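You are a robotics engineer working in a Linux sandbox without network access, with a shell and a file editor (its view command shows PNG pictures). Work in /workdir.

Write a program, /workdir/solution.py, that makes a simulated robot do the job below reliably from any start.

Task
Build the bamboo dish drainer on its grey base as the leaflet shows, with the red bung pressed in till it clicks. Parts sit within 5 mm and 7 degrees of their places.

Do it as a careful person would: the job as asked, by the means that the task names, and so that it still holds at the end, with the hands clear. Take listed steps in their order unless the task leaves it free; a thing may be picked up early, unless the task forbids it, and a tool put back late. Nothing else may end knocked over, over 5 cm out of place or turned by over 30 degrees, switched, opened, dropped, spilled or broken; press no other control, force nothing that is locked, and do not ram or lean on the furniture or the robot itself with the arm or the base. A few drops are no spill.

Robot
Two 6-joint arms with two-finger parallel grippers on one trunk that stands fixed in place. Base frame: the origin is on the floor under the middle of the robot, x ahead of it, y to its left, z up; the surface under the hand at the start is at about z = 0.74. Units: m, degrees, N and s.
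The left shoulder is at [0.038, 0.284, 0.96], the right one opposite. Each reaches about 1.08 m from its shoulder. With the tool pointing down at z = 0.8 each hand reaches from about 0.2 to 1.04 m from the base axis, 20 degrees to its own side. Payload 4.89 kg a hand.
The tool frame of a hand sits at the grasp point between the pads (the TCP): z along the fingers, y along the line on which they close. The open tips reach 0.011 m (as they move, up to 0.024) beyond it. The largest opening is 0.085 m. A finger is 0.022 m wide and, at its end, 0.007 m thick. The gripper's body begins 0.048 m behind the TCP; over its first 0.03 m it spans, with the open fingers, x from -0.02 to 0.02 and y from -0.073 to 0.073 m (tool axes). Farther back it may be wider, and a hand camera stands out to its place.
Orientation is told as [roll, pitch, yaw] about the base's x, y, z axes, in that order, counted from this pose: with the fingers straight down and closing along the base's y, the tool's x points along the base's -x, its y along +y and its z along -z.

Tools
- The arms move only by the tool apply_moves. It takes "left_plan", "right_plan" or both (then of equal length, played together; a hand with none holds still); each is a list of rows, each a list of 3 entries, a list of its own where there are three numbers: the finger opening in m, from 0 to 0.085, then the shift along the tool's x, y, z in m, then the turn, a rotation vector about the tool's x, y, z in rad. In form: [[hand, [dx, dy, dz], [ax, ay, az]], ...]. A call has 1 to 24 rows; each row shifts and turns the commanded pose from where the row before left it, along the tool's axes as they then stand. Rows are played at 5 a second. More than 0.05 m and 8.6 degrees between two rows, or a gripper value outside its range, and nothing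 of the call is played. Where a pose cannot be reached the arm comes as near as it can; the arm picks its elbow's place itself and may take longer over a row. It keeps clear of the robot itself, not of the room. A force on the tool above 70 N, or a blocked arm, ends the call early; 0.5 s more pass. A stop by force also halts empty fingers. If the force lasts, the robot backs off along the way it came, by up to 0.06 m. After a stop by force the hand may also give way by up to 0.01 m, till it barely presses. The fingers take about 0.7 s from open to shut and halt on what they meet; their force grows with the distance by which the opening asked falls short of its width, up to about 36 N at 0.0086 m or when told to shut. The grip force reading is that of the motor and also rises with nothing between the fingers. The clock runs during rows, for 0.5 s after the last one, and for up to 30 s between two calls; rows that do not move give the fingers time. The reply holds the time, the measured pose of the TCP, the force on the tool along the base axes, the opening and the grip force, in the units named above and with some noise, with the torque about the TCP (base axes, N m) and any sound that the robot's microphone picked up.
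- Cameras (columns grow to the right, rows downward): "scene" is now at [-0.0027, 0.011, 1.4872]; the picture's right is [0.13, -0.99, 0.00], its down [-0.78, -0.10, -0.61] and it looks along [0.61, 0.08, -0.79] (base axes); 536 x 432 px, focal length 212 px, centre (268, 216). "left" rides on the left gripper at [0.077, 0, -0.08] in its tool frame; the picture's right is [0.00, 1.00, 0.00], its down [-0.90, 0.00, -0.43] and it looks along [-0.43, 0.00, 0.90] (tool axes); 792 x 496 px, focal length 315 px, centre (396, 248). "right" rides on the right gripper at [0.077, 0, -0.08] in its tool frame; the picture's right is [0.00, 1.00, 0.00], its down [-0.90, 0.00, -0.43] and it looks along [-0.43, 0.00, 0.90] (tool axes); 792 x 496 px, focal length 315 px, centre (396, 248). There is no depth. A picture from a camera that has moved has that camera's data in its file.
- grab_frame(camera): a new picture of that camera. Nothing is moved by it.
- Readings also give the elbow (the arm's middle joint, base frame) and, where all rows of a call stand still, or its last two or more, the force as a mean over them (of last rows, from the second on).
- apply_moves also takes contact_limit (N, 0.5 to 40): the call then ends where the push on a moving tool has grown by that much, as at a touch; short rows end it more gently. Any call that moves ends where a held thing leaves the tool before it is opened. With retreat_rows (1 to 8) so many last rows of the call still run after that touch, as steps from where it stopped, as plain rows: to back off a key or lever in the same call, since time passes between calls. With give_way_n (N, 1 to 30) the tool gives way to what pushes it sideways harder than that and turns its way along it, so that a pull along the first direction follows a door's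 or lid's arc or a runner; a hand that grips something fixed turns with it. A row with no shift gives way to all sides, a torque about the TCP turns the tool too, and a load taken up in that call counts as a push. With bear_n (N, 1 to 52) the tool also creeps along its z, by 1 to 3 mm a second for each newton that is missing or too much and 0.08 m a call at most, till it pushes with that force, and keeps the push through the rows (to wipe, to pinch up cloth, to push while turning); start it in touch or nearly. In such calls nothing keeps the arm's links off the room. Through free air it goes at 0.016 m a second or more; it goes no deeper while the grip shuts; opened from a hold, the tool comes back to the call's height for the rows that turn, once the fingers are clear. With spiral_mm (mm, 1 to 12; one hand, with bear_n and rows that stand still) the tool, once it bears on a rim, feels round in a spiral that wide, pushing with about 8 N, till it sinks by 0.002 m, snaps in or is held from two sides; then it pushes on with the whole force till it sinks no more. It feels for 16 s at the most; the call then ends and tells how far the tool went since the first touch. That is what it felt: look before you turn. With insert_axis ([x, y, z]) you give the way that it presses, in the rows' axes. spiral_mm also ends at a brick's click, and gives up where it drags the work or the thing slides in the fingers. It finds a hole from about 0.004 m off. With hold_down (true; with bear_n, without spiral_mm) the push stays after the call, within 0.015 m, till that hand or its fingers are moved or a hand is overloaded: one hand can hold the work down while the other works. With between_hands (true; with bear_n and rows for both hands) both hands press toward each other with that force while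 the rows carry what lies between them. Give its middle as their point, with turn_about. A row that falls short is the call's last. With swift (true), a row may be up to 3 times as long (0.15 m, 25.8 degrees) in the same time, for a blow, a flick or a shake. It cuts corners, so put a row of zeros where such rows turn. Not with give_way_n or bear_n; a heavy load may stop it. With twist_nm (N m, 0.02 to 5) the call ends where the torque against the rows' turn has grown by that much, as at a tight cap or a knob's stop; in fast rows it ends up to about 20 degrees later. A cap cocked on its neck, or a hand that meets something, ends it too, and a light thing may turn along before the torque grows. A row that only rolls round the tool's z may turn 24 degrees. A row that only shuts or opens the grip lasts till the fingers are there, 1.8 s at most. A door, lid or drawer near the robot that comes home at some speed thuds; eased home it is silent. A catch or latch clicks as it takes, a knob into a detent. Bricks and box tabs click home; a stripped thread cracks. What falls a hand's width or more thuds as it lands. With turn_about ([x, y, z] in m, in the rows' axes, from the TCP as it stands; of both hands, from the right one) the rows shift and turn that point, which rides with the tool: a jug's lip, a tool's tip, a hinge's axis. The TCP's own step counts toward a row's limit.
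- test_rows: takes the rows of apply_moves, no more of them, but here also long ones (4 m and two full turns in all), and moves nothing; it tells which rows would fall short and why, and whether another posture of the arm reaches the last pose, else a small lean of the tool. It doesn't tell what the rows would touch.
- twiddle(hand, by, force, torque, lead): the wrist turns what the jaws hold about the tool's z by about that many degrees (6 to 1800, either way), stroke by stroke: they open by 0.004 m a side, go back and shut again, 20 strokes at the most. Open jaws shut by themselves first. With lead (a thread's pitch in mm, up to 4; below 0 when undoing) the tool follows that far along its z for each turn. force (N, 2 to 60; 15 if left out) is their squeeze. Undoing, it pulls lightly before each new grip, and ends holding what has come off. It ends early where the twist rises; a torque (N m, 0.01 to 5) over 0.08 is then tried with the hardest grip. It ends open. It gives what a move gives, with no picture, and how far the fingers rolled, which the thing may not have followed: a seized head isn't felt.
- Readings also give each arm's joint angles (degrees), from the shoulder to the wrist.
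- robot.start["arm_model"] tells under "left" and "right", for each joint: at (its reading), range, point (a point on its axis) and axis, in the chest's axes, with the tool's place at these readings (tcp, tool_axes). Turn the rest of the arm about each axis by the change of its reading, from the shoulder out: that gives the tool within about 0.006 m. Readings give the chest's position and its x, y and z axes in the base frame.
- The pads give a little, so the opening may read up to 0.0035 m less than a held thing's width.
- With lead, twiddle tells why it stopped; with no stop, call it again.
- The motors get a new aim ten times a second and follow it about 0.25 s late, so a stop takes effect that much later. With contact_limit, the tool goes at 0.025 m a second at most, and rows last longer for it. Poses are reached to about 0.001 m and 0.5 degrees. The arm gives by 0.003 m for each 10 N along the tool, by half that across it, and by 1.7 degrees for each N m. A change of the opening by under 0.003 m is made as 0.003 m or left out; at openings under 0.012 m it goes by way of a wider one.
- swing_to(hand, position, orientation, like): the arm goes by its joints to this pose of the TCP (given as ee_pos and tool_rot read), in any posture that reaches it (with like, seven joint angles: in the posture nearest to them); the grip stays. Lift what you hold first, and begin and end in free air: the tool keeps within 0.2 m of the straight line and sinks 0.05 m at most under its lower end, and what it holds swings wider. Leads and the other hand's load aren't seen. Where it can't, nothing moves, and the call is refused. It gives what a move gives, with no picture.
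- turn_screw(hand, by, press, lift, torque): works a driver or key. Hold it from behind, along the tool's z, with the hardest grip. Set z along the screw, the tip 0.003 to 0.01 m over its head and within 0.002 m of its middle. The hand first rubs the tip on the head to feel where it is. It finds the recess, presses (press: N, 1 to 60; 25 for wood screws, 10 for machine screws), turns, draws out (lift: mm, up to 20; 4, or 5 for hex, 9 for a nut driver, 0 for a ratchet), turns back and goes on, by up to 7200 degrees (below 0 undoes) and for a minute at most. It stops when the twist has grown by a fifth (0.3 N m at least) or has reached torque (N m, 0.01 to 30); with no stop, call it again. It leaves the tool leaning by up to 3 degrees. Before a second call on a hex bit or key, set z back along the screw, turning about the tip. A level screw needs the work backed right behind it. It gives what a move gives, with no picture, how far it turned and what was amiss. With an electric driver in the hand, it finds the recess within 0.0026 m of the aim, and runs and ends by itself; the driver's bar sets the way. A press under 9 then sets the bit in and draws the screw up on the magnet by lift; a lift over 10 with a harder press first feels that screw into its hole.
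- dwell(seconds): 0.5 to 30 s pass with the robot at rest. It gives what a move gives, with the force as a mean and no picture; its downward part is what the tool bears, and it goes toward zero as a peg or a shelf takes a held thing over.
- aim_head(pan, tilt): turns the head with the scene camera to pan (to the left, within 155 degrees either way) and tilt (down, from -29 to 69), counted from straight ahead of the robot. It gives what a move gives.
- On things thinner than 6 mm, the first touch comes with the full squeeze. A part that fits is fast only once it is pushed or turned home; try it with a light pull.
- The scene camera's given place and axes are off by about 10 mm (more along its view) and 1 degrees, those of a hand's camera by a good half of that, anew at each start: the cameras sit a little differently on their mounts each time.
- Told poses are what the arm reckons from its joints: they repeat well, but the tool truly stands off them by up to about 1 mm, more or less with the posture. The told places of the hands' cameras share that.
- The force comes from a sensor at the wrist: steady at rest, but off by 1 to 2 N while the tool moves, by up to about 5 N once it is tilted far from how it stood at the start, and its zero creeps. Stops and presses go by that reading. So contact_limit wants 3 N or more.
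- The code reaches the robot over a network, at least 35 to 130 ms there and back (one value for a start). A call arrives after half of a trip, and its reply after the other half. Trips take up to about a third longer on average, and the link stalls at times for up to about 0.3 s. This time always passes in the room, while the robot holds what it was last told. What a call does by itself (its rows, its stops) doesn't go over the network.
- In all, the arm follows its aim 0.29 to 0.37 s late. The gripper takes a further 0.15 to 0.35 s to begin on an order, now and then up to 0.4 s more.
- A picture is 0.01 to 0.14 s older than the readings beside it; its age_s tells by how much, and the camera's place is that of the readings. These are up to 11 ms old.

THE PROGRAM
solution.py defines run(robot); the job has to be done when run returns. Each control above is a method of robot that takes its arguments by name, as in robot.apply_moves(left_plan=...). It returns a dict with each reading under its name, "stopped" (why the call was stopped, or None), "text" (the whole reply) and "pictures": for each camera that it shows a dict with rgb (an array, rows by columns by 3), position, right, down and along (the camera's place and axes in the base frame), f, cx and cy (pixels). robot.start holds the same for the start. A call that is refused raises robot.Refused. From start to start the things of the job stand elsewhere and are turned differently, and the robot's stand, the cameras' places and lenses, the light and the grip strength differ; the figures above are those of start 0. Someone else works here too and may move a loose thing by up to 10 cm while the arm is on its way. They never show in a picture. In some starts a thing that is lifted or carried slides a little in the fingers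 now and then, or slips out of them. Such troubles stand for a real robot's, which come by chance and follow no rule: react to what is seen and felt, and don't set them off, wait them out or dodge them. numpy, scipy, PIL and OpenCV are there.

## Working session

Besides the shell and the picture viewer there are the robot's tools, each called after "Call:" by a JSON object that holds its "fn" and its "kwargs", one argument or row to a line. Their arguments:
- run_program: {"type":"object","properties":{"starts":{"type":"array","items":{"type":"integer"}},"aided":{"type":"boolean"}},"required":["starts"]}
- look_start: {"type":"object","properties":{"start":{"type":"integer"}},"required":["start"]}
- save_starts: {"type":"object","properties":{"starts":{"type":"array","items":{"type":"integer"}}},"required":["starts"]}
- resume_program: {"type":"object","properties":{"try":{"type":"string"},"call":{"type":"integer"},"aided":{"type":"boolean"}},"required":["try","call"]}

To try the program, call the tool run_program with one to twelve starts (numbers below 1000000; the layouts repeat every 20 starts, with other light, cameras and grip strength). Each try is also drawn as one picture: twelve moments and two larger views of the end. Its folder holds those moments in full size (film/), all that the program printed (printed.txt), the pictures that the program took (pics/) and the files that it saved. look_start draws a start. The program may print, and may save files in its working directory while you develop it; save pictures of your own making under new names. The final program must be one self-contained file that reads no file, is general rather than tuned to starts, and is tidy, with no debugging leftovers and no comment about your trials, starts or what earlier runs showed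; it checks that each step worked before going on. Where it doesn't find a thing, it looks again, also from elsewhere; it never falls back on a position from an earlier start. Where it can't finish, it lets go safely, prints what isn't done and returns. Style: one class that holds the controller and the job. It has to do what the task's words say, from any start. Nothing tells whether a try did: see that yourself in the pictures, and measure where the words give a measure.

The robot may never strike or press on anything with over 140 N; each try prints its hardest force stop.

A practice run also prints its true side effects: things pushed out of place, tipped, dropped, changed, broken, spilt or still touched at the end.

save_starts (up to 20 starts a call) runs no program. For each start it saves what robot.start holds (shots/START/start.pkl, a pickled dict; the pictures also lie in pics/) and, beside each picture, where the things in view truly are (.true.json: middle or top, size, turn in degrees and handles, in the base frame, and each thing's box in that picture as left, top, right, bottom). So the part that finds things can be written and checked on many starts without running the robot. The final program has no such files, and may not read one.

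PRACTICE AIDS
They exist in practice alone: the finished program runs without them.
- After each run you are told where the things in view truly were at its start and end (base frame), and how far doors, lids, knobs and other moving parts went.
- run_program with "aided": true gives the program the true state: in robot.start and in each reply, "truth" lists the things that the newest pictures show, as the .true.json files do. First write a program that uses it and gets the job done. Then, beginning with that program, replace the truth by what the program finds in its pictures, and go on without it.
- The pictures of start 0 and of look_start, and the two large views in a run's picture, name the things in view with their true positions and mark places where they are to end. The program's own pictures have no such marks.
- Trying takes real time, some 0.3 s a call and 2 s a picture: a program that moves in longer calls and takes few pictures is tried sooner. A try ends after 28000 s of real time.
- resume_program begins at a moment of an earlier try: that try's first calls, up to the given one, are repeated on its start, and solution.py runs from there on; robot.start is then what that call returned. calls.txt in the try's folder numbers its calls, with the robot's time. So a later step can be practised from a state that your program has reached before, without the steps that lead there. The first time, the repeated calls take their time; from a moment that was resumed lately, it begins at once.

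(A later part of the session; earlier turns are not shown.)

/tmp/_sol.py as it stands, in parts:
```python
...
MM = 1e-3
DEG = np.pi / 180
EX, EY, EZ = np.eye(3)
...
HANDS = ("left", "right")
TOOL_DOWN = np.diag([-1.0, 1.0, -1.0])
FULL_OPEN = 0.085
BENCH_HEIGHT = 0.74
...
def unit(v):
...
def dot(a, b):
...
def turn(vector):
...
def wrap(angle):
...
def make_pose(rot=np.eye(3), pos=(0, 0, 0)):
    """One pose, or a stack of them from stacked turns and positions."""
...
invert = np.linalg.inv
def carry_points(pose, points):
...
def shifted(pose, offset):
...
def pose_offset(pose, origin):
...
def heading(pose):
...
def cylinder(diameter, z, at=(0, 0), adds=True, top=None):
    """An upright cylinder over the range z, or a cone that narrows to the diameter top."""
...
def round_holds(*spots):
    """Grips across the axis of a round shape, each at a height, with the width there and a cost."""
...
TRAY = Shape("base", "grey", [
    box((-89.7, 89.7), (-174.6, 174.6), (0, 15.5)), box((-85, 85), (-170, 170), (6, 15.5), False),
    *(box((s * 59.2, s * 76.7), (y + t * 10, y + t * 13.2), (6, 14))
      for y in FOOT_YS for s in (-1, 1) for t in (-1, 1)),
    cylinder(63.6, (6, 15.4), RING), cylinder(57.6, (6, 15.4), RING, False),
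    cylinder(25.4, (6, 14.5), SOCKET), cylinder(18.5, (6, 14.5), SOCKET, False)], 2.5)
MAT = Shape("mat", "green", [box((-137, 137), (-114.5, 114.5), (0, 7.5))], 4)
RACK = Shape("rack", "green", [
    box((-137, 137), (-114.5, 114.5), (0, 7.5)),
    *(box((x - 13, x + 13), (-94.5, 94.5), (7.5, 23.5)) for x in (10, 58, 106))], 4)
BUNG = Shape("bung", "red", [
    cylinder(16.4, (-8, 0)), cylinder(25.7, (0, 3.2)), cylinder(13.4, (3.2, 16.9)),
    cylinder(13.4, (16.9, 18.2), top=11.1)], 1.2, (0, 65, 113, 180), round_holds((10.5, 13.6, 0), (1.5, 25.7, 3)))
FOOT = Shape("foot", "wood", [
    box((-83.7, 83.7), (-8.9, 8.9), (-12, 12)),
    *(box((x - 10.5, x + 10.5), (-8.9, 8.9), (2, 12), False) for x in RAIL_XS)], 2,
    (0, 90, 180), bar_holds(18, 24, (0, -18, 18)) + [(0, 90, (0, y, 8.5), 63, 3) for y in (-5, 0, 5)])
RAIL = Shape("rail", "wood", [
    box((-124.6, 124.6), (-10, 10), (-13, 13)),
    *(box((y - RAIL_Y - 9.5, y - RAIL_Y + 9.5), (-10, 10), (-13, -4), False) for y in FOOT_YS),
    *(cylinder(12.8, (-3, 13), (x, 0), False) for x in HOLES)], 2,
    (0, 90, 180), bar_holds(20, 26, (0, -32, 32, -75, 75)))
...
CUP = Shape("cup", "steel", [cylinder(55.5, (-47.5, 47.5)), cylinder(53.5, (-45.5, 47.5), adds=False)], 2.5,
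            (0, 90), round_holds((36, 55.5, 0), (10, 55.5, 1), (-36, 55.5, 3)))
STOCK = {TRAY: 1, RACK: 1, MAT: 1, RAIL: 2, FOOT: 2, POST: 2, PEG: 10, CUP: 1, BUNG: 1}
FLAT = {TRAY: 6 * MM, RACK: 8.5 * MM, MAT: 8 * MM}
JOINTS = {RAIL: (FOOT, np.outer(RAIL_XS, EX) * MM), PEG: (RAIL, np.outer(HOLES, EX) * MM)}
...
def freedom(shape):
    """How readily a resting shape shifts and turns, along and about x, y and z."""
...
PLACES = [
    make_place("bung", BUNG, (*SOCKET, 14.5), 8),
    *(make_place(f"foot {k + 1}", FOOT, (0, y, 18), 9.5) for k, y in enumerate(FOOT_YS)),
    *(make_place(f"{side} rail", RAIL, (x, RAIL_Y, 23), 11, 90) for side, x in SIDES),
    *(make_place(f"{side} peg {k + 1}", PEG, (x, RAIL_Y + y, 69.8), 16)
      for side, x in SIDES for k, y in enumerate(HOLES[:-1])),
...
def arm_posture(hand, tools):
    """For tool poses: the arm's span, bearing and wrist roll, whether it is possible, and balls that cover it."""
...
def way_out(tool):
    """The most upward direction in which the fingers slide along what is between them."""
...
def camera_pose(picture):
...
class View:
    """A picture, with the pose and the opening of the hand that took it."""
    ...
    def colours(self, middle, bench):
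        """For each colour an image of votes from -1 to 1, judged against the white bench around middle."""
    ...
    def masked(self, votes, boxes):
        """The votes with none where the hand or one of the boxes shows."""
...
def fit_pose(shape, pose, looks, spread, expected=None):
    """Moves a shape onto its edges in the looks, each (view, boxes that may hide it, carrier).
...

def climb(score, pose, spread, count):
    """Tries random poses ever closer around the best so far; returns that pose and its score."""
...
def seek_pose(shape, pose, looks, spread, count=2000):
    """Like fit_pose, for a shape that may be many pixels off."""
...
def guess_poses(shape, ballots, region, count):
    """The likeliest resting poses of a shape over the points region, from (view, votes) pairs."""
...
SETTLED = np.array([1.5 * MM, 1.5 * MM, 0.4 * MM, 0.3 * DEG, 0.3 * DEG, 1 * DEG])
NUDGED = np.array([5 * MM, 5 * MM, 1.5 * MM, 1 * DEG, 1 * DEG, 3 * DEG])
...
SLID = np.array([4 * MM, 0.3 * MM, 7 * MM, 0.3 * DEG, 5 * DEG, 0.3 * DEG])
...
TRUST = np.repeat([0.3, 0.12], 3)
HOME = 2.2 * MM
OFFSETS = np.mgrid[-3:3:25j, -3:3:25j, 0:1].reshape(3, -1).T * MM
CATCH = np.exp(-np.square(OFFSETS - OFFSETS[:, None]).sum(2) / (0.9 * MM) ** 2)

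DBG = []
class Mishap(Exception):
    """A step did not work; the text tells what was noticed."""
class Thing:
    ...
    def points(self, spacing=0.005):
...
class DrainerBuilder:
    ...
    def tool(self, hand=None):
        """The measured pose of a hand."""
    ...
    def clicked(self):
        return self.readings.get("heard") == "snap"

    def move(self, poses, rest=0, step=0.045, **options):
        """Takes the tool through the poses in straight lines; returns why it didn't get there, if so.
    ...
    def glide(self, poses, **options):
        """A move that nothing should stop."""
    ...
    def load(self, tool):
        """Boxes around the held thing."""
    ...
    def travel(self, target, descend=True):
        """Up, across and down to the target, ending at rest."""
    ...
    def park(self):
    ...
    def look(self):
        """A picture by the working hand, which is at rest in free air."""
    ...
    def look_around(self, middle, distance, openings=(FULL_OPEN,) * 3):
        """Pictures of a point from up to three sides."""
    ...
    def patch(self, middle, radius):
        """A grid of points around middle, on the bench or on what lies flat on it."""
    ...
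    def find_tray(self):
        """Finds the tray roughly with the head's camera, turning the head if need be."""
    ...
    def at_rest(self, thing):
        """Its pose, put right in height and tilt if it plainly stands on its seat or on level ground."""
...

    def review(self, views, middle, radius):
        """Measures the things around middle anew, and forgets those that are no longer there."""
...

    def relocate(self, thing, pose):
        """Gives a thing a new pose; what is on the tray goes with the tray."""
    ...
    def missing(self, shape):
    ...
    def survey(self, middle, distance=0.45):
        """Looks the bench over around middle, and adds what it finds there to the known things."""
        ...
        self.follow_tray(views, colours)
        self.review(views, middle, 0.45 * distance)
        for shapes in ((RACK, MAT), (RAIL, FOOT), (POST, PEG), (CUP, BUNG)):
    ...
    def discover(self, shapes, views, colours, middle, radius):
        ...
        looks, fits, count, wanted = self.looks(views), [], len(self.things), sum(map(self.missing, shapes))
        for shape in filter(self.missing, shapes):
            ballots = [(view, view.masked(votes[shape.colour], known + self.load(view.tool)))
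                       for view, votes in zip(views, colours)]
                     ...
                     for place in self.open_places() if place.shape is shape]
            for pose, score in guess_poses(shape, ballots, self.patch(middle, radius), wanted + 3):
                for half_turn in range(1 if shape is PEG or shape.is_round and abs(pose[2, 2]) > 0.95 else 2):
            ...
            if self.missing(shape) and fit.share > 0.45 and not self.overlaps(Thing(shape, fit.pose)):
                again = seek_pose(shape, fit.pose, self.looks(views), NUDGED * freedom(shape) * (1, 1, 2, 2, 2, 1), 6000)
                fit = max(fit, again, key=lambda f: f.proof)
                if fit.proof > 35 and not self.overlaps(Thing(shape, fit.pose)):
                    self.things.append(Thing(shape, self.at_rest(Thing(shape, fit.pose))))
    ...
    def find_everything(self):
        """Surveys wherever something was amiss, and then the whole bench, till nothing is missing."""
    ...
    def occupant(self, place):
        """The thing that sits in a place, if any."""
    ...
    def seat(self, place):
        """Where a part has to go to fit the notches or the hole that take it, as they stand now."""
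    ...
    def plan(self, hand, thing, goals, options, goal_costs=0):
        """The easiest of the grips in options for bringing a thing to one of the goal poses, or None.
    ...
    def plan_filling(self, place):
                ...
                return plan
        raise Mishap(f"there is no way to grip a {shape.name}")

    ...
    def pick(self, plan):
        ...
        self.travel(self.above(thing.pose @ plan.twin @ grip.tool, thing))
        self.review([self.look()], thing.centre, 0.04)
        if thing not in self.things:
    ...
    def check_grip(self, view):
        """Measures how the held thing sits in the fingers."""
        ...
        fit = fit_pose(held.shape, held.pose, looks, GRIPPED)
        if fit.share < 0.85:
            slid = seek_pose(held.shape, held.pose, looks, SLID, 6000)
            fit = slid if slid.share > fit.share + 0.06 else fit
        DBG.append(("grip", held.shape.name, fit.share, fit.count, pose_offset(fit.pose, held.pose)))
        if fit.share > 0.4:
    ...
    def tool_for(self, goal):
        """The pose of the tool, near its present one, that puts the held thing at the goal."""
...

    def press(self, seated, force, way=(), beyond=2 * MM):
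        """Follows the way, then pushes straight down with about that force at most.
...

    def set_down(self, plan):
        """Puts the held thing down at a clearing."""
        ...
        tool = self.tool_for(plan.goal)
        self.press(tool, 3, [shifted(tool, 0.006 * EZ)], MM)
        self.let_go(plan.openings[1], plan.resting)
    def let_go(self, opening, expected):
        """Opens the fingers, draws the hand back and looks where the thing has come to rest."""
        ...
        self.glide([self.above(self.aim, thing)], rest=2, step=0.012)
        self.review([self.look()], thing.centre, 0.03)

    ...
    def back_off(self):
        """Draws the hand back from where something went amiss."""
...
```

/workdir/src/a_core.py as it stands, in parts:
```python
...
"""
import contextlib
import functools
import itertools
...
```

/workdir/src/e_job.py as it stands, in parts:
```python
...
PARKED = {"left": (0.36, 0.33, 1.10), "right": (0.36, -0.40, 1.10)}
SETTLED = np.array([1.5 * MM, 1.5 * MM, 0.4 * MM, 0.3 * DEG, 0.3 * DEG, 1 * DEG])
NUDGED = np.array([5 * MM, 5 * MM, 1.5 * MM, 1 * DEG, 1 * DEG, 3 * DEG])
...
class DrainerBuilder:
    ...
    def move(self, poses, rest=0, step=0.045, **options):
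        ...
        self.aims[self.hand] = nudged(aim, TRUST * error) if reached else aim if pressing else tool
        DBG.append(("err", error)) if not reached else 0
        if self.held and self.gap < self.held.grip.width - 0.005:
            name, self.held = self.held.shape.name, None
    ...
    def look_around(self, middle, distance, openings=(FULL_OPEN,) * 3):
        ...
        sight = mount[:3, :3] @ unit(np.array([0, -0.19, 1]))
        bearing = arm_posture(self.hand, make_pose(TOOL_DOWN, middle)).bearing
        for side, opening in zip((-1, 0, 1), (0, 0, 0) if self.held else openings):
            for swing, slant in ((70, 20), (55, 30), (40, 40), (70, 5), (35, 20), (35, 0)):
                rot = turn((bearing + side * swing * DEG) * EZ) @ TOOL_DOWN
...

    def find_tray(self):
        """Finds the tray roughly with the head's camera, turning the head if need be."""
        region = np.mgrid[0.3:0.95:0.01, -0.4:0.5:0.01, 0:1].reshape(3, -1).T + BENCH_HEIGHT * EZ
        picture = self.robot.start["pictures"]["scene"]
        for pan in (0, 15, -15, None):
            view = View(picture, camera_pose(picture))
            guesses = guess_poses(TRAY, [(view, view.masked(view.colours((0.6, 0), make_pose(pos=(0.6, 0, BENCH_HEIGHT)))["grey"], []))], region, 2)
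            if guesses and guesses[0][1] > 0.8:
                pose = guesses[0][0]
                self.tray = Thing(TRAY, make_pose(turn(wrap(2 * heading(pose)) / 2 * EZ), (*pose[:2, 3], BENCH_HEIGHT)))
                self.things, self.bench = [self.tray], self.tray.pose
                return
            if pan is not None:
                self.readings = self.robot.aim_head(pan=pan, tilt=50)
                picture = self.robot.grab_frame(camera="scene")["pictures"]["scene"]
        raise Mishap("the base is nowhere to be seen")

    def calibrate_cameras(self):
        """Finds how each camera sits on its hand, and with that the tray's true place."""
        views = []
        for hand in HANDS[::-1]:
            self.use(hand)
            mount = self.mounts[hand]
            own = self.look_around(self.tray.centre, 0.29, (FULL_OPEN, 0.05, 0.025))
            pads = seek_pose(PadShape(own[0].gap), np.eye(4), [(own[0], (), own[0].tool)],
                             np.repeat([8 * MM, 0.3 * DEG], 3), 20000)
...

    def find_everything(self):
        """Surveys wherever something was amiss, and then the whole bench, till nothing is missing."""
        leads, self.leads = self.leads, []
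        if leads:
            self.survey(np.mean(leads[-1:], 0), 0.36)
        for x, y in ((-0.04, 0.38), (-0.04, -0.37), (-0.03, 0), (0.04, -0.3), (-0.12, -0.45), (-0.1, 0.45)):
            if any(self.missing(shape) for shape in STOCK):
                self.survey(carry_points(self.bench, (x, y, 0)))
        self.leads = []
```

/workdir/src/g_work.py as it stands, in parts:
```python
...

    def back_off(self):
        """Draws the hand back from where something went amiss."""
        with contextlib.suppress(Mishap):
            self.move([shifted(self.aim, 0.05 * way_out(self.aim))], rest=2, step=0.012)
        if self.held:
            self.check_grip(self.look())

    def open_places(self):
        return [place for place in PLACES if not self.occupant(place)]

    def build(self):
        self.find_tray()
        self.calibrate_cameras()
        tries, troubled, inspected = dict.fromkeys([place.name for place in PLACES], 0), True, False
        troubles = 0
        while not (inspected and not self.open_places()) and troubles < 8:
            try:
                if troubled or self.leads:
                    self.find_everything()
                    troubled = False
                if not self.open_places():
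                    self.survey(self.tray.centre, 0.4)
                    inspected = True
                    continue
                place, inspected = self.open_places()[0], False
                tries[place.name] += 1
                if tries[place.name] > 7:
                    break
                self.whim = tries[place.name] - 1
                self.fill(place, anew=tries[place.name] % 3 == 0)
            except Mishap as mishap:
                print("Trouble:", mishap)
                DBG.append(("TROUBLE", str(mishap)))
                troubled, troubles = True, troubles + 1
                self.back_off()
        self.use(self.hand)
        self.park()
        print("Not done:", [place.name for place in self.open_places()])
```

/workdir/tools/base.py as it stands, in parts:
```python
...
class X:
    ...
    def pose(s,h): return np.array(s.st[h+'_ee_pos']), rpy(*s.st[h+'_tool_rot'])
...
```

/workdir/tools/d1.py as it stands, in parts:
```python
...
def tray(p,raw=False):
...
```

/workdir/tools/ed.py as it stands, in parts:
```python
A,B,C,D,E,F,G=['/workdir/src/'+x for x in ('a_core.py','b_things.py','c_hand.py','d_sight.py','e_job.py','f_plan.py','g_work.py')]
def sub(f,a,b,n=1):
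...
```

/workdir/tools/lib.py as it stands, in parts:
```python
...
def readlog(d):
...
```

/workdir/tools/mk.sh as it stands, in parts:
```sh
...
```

View /workdir/v/b.png

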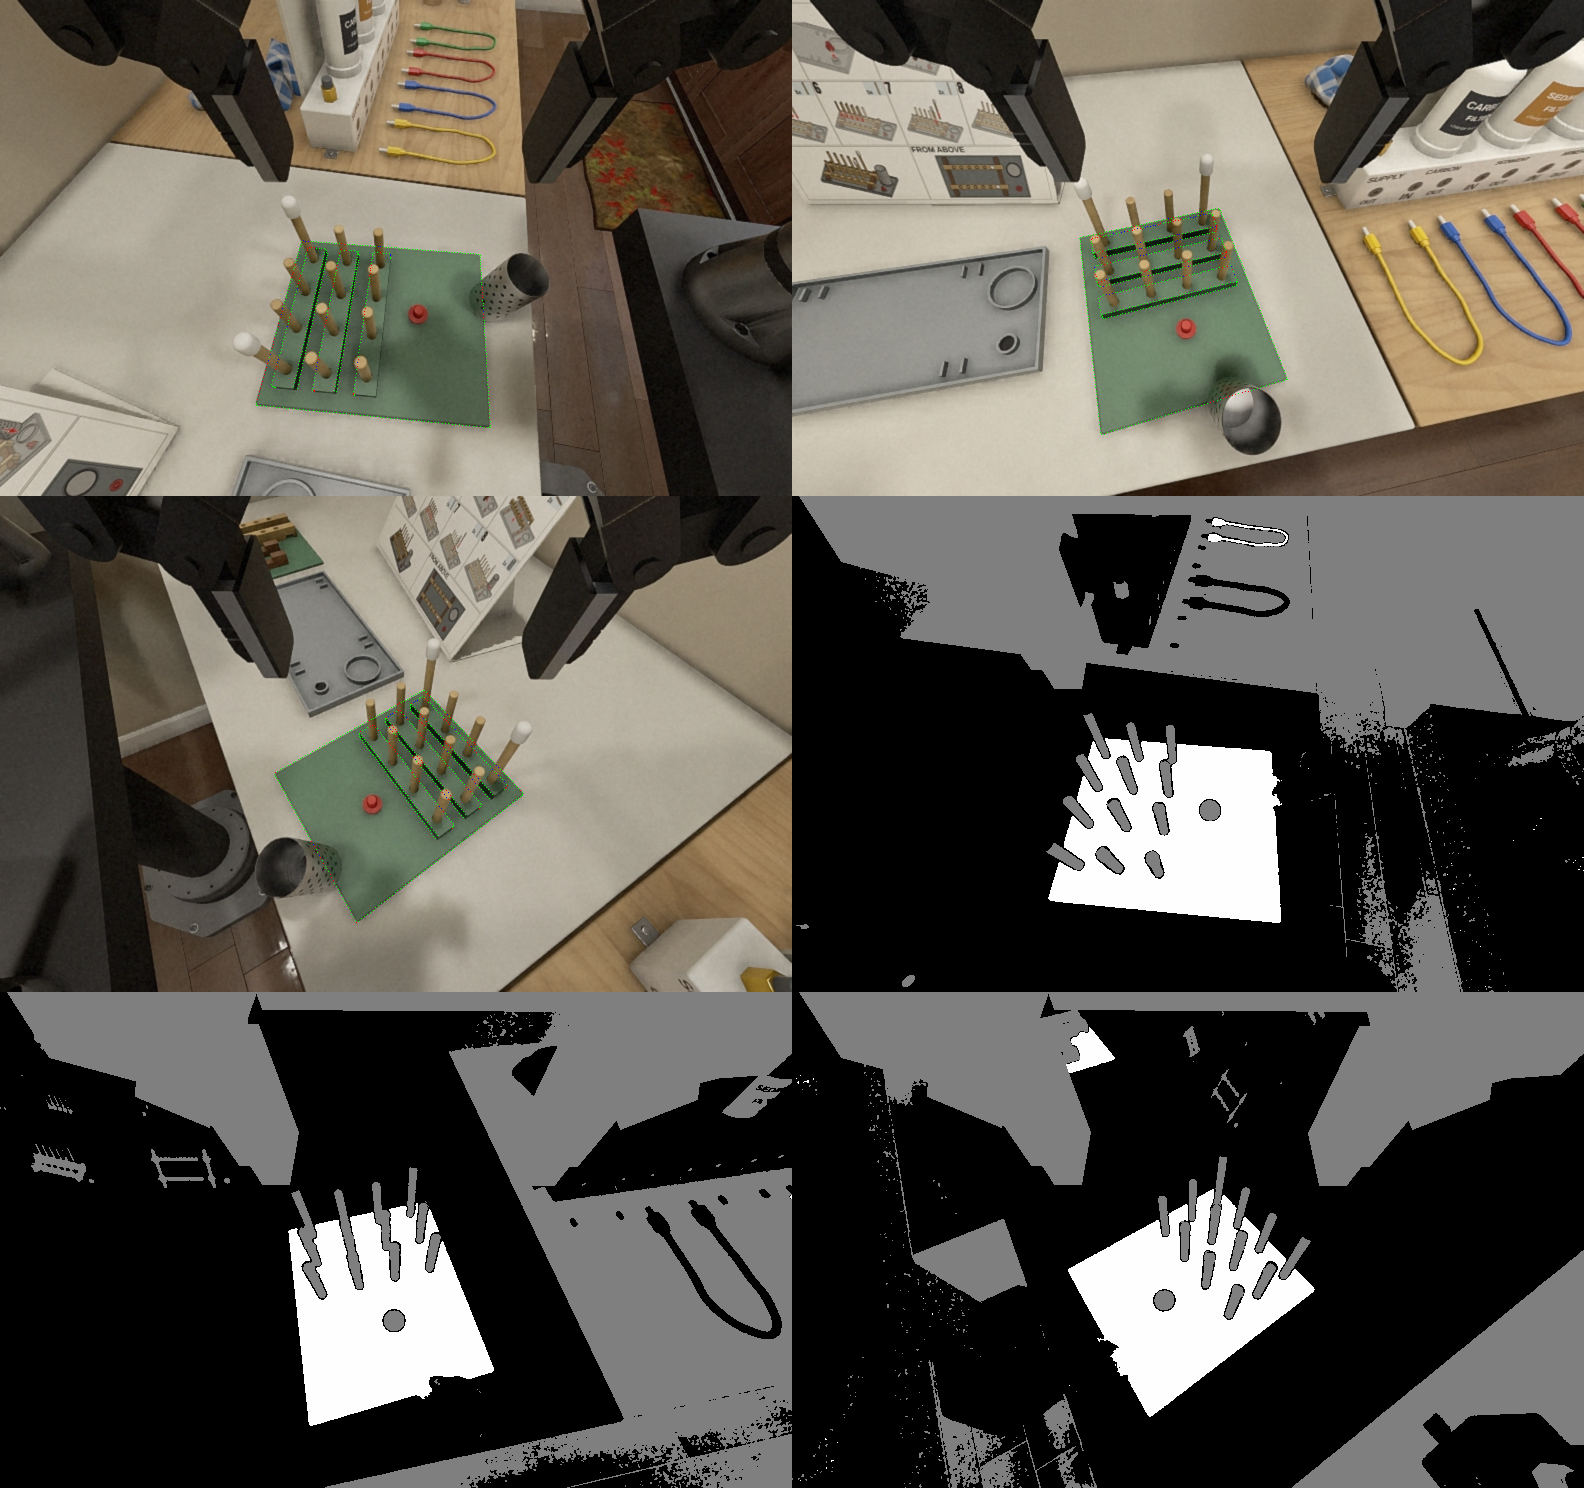

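```bash
cd /workdir; cat > /tmp/e.py <<'E'
exec(open('/workdir/tools/ed.py').read())
sub(B,'''    cylinder(16.4, (-8, 0)), cylinder(25.7, (0, 3.2)), cylinder(13.4, (3.2, 16.9)),
    cylinder(13.4, (16.9, 18.2), top=11.1)], 1.2, (0, 65, 113, 180), round_holds((10.5, 13.6, 0), (1.5, 25.7, 3)))''',
'''    cylinder(16.2, (-8, -7), top=17.6), cylinder(17.6, (-7, 0)), cylinder(25.7, (0, 3.2)),
    cylinder(13.4, (3.2, 16.9)), cylinder(13.4, (16.9, 18.2), top=11.1)], 1.2,
    (0, 65, 113, 180), round_holds((10.5, 13.6, 0), (1.5, 25.7, 3)))''')
between(E,'    def review(self','    def relocate','''    def review(self, views, things):
        """Measures the things anew, and forgets those that are no longer there."""
        for thing in things:
            shape, looks = thing.shape, self.looks(views, thing)
            fit = fit_pose(shape, thing.pose, looks, SETTLED * freedom(shape), self.at_rest(thing))
            if fit.count < 40:
                continue
            if shape not in FLAT and (fit.share < 0.65 or fit.support < 0.3):
                wider = seek_pose(shape, thing.pose, looks, NUDGED * freedom(shape))
                fit = wider if wider.share > fit.share + 0.12 else fit
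            DBG.append(("review", shape.name, fit.share, fit.support, fit.count, pose_offset(fit.pose, thing.pose)))
            if convincing(shape, fit):
                self.relocate(thing, fit.pose)
            elif thing is not self.tray:
                self.things.remove(thing)
                self.leads.append(thing.centre)
            elif fit.count >= 150 and fit.share < 0.3:
                self.leads.append(thing.centre)

    def things_near(self, point, radius):
        return [t for t in self.things if np.linalg.norm((t.points() - point)[:, :2], axis=1).min() < radius]

''')
sub(E,'self.review(views, middle, 0.45 * distance)','self.review(views, self.things_near(middle, 0.45 * distance))')
sub(D,'''def climb(score''','''def convincing(shape, fit):
    """Whether a fit shows that the shape is there. Wood stands out best, so most is asked of it."""
    return fit.share > 0.58 and fit.support > 0.22 if shape.colour == "wood" else fit.share > 0.45


def climb(score''')
sub(E,'''guess_poses(shape, ballots, self.patch(middle, radius), wanted + 3):''','''guess_poses(MAT if shape is RACK else shape, ballots, region, wanted + 3):''')
sub(E,'''        for shape in filter(self.missing, shapes):
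''','''        region = self.patch(middle, radius)
        for shape in filter(self.missing, shapes):
''')
sub(E,'''                again = seek_pose(shape, fit.pose, self.looks(views), NUDGED * freedom(shape) * (1, 1, 2, 2, 2, 1), 6000)
                fit = max(fit, again, key=lambda f: f.proof)
''','''                looks, spread = self.looks(views), NUDGED * freedom(shape) * (1, 1, 2, 2, 2, 1)
                rolls = make_pose(turn(np.outer(range(4 if shape in (FOOT, RAIL) else 1), EX) * 90 * DEG))
                rivals = [seek_pose(shape, start, looks, spread, 6000) for start in fit.pose @ rolls]
                fit = max(fit, *rivals, key=lambda f: f.proof)
''')
sub(E,'return self.readings.get("heard") == "snap"','return "snap" in str(self.readings.get("heard"))')
sub(E,'HOME = 2.2 * MM\n','HOME = 2.2 * MM\nHOVERS = (0.022, 0.045, 0.014, 0.03, 0.022, 0.045, 0.014, 0.03)\n')
sub(G,'self.review([self.look()], thing.centre, 0.04)','self.review([self.look()], [thing])')
sub(G,'self.review([self.look()], thing.centre, 0.03)','self.review([self.look()], [thing])')
sub(G,'''        if fit.share < 0.85:
            slid = seek_pose(held.shape, held.pose, looks, SLID, 6000)
            fit = slid if slid.share > fit.share + 0.06 else fit
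        DBG.append(("grip", held.shape.name, fit.share, fit.count,''','''        if fit.share < 0.85 or fit.support < 0.55:
            slid = seek_pose(held.shape, held.pose, looks, SLID, 6000)
            fit = slid if slid.share > fit.share + (0.02 if slid.support > fit.support + 0.3 else 0.06) else fit
        DBG.append(("grip", held.shape.name, fit.share, fit.support, fit.count,''')
between(G,'    def press(self','    def set_down','''    def press(self, seated, force, way=(), beyond=4 * MM):
        """Follows the way, then pushes straight down with about that force at most.

        Returns how far the tool stays above the pose seated.
        """
        start = way[-1] if way else self.aim
        drop = start[2, 3] - seated[2, 3] + beyond
        stroke = [shifted(start, -share ** 1.5 * drop * EZ) for share in np.arange(1, 13) / 12]
        self.move([*way, *stroke], contact_limit=force)
        DBG.append(("press", force, pose_offset(self.tool(), seated), self.readings[self.hand + "_force"], self.readings.get("heard", ""), self.readings["stopped"]))
        return self.tool()[2, 3] - seated[2, 3]

    def tap_in(self, place, chances, doubt):
        """Presses the held part down where the way in is likeliest; tells whether it came to bear at home.

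        chances, one for each of OFFSETS, fall around a miss and rise on the side to which a rim's
        chamfer pushes. The rim may be higher than thought by doubt.
        """
        seated, unloaded = self.tool_for(self.seat(place)), self.force
        offset = OFFSETS[(CATCH @ chances).argmax()]
        start = shifted(seated, offset + (place.depth + 2.5 * MM + doubt) * EZ)
        DBG.append(("aim", offset))
        height = self.press(seated, 7, [shifted(start, (self.aim - start)[2, 3] * EZ), start, start])
        if HOME < height < place.depth + MM + doubt:
            height = self.press(seated, 10)
        if place.shape is BUNG:
            if height < place.depth - 0.3 * MM + doubt and not self.clicked:
                height = self.press(seated, 32, beyond=0.011)
            if self.clicked or height < 0:
                return True
        elif abs(height) < HOME:
            return True
        miss, push = (OFFSETS - (self.tool() - seated)[:3, 3])[:, :2], (self.force - unloaded)[:2]
        if np.linalg.norm(push) > 1.8 and height < place.depth + MM:
            chances *= np.exp(np.clip(miss @ unit(push) / (0.6 * MM), -2, 1))
        else:
            chances *= 1 - 0.8 * np.exp(-(np.linalg.norm(miss, axis=1) / (0.75 * MM)) ** 4)
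        return False

    def line_up(self, place):
        """Measures the held part and its seat, and again from over the seat if that is further off than thought."""
        for _ in range(3):
            view = self.look()
            self.check_grip(view)
            carrier = JOINTS.get(place.shape, [None])[0]
            near = self.things_near(self.seat(place)[:3, 3], 0.11 if place.shape is RAIL else 0.03)
            self.review([view], [self.tray] + [thing for thing in near if thing.shape is carrier])
            if self.leads:
                raise Mishap(f"things have moved around the place of the {place.name}")
            seated = self.tool_for(self.seat(place))
            offset = pose_offset(seated, view.tool)
            if np.linalg.norm(offset[:2]) < 3 * MM and np.linalg.norm(offset[3:]) < 2 * DEG:
                return
            self.glide([shifted(seated, max(-offset[2], place.depth + 0.015) * EZ)], rest=2, step=0.01)

    def set_in(self, plan):
        """Sets the held part into its place, measuring anew from another height after each miss."""
        place, chances = plan.place, 1 / (1 + dot(OFFSETS, OFFSETS) / (1.3 * MM) ** 2) ** 2
        self.travel(shifted(plan.goal @ invert(self.held.pose), (place.depth + HOVERS[0]) * EZ))
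        for attempt, hover in enumerate(HOVERS[1:]):
            self.line_up(place)
            if self.tap_in(place, chances, attempt * 0.3 * MM):
                self.let_go(plan.openings[1], self.seat(place))
                if not self.occupant(place):
                    raise Mishap(f"the {place.name} doesn't sit in its place")
                return
            rise = (self.tool_for(self.seat(place)) - self.aim)[2, 3] + place.depth + hover
            self.glide([shifted(self.aim, max(rise, 0.005) * EZ)], rest=2, step=0.006)
        self.leads.append(self.seat(place)[:3, 3])
        raise Mishap(f"the {place.name} doesn't go in")

''')
sub(G,'self.press(tool, 3, [shifted(tool, 0.006 * EZ)], MM)','self.press(tool, 3, [shifted(tool, 0.006 * EZ)], beyond=MM)')
sub(F,'''        raise Mishap(f"there is no way to grip a {shape.name}")''','''        self.leads.append(loose[0].centre)
        raise Mishap(f"there is no way to grip a {shape.name}")''')
E
python3 /tmp/e.py; cat tools/rv.py; cat > tools/t_disc.py <<'E'
# offline discovery on logged first surveys: t_disc.py part seeds
exec(open('/workdir/tools/lib.py').read())
def truth(k):
    T=json.load(open(glob.glob(f'shots/{k%20}/pics/*scene.true.json')[0])); return T if isinstance(T,list) else T.get('things',T)
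runs=sorted(sum((glob.glob('runs/%s_*'%r) for r in sys.argv[3:]),[]))
for d in runs[int(sys.argv[1])::2]:
    L=readlog(d); P=[n for n in range(len(L)) if L[n][0]=='grab_frame']; k=int(d.split('start')[1])
    if len(P)<12 or 'snap' not in L[P[6]][2]: continue
    for seed in range(int(sys.argv[2])):
        RANDOM=np.random.default_rng(seed); DBG.clear(); t=time.time()
        job=jobat(L,P[8])[0]; job.use=lambda h:None
        for i,y in ((6,.38),(9,-.37)):
            views=[jobat(L,n)[1] for n in P[i:i+3]]; job.look_around=lambda *a:views
            job.survey(carry_points(job.bench,(-.04,y,0)))
        E=[]; X=[x for x in DBG if x[0] not in("review","follow")]
        for T in truth(k):
            c=[np.array(x.centre-T['centre'])*1000 for x in job.things if x.shape.name in T['name'].split()[-1]]
            E.append(min(c,key=np.linalg.norm) if c else np.ones(3)*99)
        print(d[5:],round(time.time()-t),{s.name: job.missing(s) for s in STOCK if job.missing(s)},'err',abs(np.array(E)).max(0),{n:round(float(min(s for m,s,*c in X if m==n)),2) for n,*_ in X},'up',[round(float(t.pose[2,2]),1) for t in job.things if t.shape in(FOOT,RAIL,CUP,BUNG)],flush=True)
E
export OMP_NUM_THREADS=1; (python3 tools/t_disc.py 0 1 010 011 > /tmp/o0 2>&1 &  python3 tools/t_disc.py 1 1 010 011 > /tmp/o1 2>&1; wait); cat /tmp/o0 /tmp/o1 | tr -d "'"
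```

```text
exec(open('/workdir/tools/lib.py').read())
def load_views(d):
    """views in order from a log, with calibrated mounts cached"""
    L=readlog(d); c=d+'/cal.pkl'
    r=Replay(d); job=DrainerBuilder(r)
    last=L[0][2]; views=[]
    for n,kw,rep in L[1:]:
        if n=='grab_frame':
            h=kw['camera']
            if h!='scene': views.append(View(decode(rep)['pictures'][h],job.mounts[h],h,toolof(last,h),last[h+'_finger_gap']))
        else: last=rep
    job.find_tray()
    if os.path.exists(c): tp,m=pickle.load(open(c,'rb'))
    else:
        it=iter([views[:3],views[3:6]])
        job.use=lambda h:setattr(job,'hand',h); job.look_around=lambda *a:next(it)
        job.calibrate_cameras(); tp,m=job.tray.pose,job.mounts; pickle.dump((tp,m),open(c,'wb'))
    job.tray.pose=tp
    if hasattr(job,'bench'): job.bench=tp.copy()
    for h in HANDS: job.mounts[h][:]=m[h]
    return job,views
def do_survey(job,views,y):
    job.use=lambda h:setattr(job,'hand',h); job.look_around=lambda *a:views
    job.survey(carry_points(job.tray.pose,(-.04,y,0)))
RUNS=sorted(glob.glob('/workdir/runs/00[78]_start*'),key=lambda d:int(d.split('start')[1]))
010_start19 25 {} err [1.24 1.29 0.67] {mat: 0.86, rail: 0.99, foot: 0.97, rack: 0.83, peg: 0.97, post: 0.95, cup: 0.93, bung: 0.89} up [1.0, 1.0, 1.0, 1.0, 1.0, 1.0]
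010_start4 25 {} err [0.9  0.74 0.62] {mat: 0.91, rail: 0.97, foot: 0.97, rack: 0.81, peg: 0.92, post: 0.91, bung: 0.87, cup: 0.87} up [1.0, 1.0, 1.0, 1.0, 1.0, 1.0]
011_start0 25 {} err [1.66 1.74 0.7 ] {mat: 0.91, rail: 0.97, foot: 0.98, rack: 0.77, post: 0.94, peg: 0.95, cup: 0.8, bung: 0.74} up [1.0, 1.0, 1.0, 1.0, 1.0, -0.4]
011_start12 27 {} err [1.46 0.61 0.84] {mat: 0.84, rail: 0.96, foot: 0.97, rack: 0.78, post: 0.91, peg: 0.9, cup: 0.85, bung: 0.75} up [1.0, 1.0, 1.0, 1.0, 1.0, -0.4]
011_start17 28 {} err [0.72 0.35 0.85] {mat: 0.91, rail: 0.97, foot: 0.98, rack: 0.83, post: 0.94, peg: 0.92, bung: 0.83, cup: 0.77} up [1.0, 1.0, -0.0, 1.0, 1.0, 1.0]
011_start7 27 {} err [1.65 1.73 0.9 ] {mat: 0.88, rail: 0.91, foot: 0.91, rack: 0.85, post: 0.97, peg: 0.9, cup: 0.85, bung: 0.89} up [1.0, 1.0, 1.0, 1.0, 1.0, -0.4]
010_start2 26 {} err [0.51 1.1  1.16] {mat: 0.8, rail: 0.96, foot: 0.98, rack: 0.88, peg: 0.95, post: 0.94, cup: 0.94, bung: 0.86} up [1.0, 1.0, 1.0, 1.0, 1.0, 1.0]
010_start5 26 {} err [0.84 1.47 1.06] {mat: 0.89, rail: 0.96, foot: 0.97, rack: 0.86, post: 0.96, peg: 0.96, cup: 0.84, bung: 0.92} up [1.0, 1.0, 1.0, 1.0, 1.0, 1.0]
011_start1 26 {} err [0.59 0.79 0.6 ] {mat: 0.99, rail: 0.95, foot: 0.96, rack: 0.86, post: 0.97, peg: 0.96, cup: 0.87, bung: 0.79} up [1.0, 1.0, 1.0, 1.0, 1.0, -0.5]
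011_start14 26 {} err [0.75 0.66 0.57] {mat: 0.89, rail: 0.96, foot: 0.95, rack: 0.8, post: 0.97, peg: 0.91, cup: 0.89, bung: 0.89} up [1.0, 1.0, 1.0, 1.0, 1.0, 1.0]
011_start6 25 {} err [0.89 1.89 1.01] {mat: 0.78, rail: 0.93, foot: 0.9, rack: 0.78, peg: 0.95, post: 0.96, cup: 0.82, bung: 0.83} up [1.0, 1.0, 1.0, 1.0, 1.0, 1.0]
011_start9 27 {} err [0.64 0.61 1.11] {mat: 0.86, rail: 0.97, foot: 0.97, rack: 0.88, post: 0.97, peg: 0.96, cup: 0.85, bung: 0.9} up [1.0, 1.0, 1.0, 1.0, 1.0, 1.0]
```

```bash
cd /workdir; cat > /tmp/e.py <<'E'
exec(open('/workdir/tools/ed.py').read())
sub(A,'import contextlib\n','import collections\nimport contextlib\n')
between(G,'    def back_off(self',None,'''    def back_off(self):
        """Draws the hand back from where something went amiss."""
        with contextlib.suppress(Mishap, self.robot.Refused):
            self.move([shifted(self.aim, 0.05 * way_out(self.aim))], rest=2, step=0.012)
            if self.held:
                self.check_grip(self.look())

    def attempt(self, step, *arguments):
        """Takes a step and tells whether it worked; if not, it says why and backs off."""
        try:
            step(*arguments)
        except (Mishap, self.robot.Refused) as mishap:
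            print("Trouble:", mishap)
            DBG.append(("TROUBLE", str(mishap)))
            self.back_off()
            return False
        return True

    def open_places(self):
        return [place for place in PLACES if not self.occupant(place)]

    def assemble(self):
        """Fills the places in their order, till a last look finds them all filled or one has had all its tries."""
        tries, worked = collections.Counter(), False
        while max(tries.values(), default=0) < MOST_TRIES:
            if self.leads or not worked:
                self.attempt(self.find_everything)
            place = next(iter(self.open_places()), None)
            name = place.name if place else "last look"
            self.whim = tries[name]
            tries[name] += 1
            if place:
                worked = self.attempt(self.fill, place, tries[name] % 3 == 0)
            else:
                worked = self.attempt(self.survey, self.tray.centre, 0.4)
                if worked and not self.open_places():
                    return

    def lower_and_open(self):
        """Lets the held thing go on whatever is right below it."""
        self.move([shifted(self.aim, (self.bench - self.aim)[2, 3] * EZ)], contact_limit=4)
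        if self.held:
            self.let_go(self.gap + 0.008, self.tool() @ self.held.pose)

    def withdraw(self):
        """Puts down what is still held, and takes both hands clear."""
        if self.held:
            self.attempt(self.fill, None, True)
        if self.held:
            self.attempt(self.lower_and_open)
        for hand in HANDS if self.hand == "left" else HANDS[::-1]:
            self.hand = hand
            self.attempt(self.park)

    def build(self):
        for self.whim in range(4):
            if self.attempt(self.find_tray) and self.attempt(self.calibrate_cameras):
                self.assemble()
                break
        if self.tray:
            self.withdraw()
        undone = ", ".join(place.name for place in self.open_places())
        print(f"Not in place: {undone}." if undone else "The drainer is built.")
''')
sub(E,'HOME = 2.2 * MM\n','HOME = 2.2 * MM\nMOST_TRIES = 10\n')
between(E,'    def find_tray','    def calibrate_cameras','''    def find_tray(self):
        """Finds the tray roughly with the head's camera, turning the head if need be."""
        region = np.mgrid[0.3:0.95:0.01, -0.4:0.5:0.01, 0:1].reshape(3, -1).T + BENCH_HEIGHT * EZ
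        ahead = make_pose(pos=(0.6, 0, BENCH_HEIGHT))
        if self.tray:
            self.park()
        for pan in (None, 0, 15, -15):
            if pan is not None:
                self.readings = self.robot.aim_head(pan=pan, tilt=50)
            picture = self.robot.grab_frame(camera="scene")["pictures"]["scene"]
            view = View(picture, camera_pose(picture))
            votes = view.masked(view.colours(ahead[:3, 3], ahead)["grey"], [])
            for pose, score in guess_poses(TRAY, [(view, votes)], region, 2):
                if score > 0.8:
                    self.bench = make_pose(turn(wrap(2 * heading(pose)) / 2 * EZ), (*pose[:2, 3], BENCH_HEIGHT))
                    self.tray = Thing(TRAY, self.bench)
                    self.things = [self.tray]
                    return
        raise Mishap("the base is nowhere to be seen")

''')
sub(E,'''            mount = self.mounts[hand]
            own = self.look_around(self.tray.centre, 0.29, (FULL_OPEN, 0.05, 0.025))
''','''            mount = self.mounts[hand] = self.told[hand].copy()
            own = self.look_around(self.tray.centre, 0.29, (FULL_OPEN, 0.05, 0.025))
            if len(own) < 2:
                raise Mishap("the hand can't look at the base from two sides")
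''')
sub(E,'''        bearing = arm_posture(self.hand, make_pose(TOOL_DOWN, middle)).bearing
''','''        bearing = arm_posture(self.hand, make_pose(TOOL_DOWN, middle)).bearing
        bearing += min(self.whim, 2) * RANDOM.uniform(-15, 15) * DEG
''')
between(E,'    def find_everything',None,'''    def find_everything(self):
        """Surveys where something was amiss, and then the whole bench, till nothing is missing."""
        leads = self.leads[-3:]
        for k, lead in enumerate(leads):
            if all(np.linalg.norm((lead - later)[:2]) > 0.15 for later in leads[k + 1:]):
                self.survey(lead, 0.36)
        for x, y in LOOKOUTS:
            if any(self.missing(shape) for shape in STOCK):
                self.survey(carry_points(self.bench, (x, y, 0)))
        self.leads = []
''')
sub(E,'SETTLED = np','LOOKOUTS = ((-0.04, 0.38), (-0.04, -0.37), (-0.03, 0), (0.04, -0.3), (-0.12, -0.45), (-0.1, 0.45))\nSETTLED = np')
sub(E,'''        DBG.append(("err", error)) if not reached else 0
''','''        DBG.append(("err", error)) if not reached and not pressing else 0
''')
E
python3 /tmp/e.py; sed -i 's/P=\[n for n in range(len(L)) if L\[n\]\[0\]==.grab_frame.\]/P=[n for n in range(len(L)) if L[n][0]=="grab_frame" and L[n][1]["camera"]!="scene"]/' tools/t_disc.py; grep -n "self.told\b" src/*; tools/mk.sh tools/z_dev.py tools/z_full.py
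```

```text
src/e_job.py:48:        self.told = {hand: invert(self.tool(hand)) @ camera_pose(robot.start["pictures"][hand]) for hand in HANDS}
src/e_job.py:49:        self.mounts = {hand: mount.copy() for hand, mount in self.told.items()}
src/e_job.py:207:        tool = camera_pose(picture) @ invert(self.told[self.hand])
src/e_job.py:266:            mount = self.mounts[hand] = self.told[hand].copy()
1640 solution.py
```

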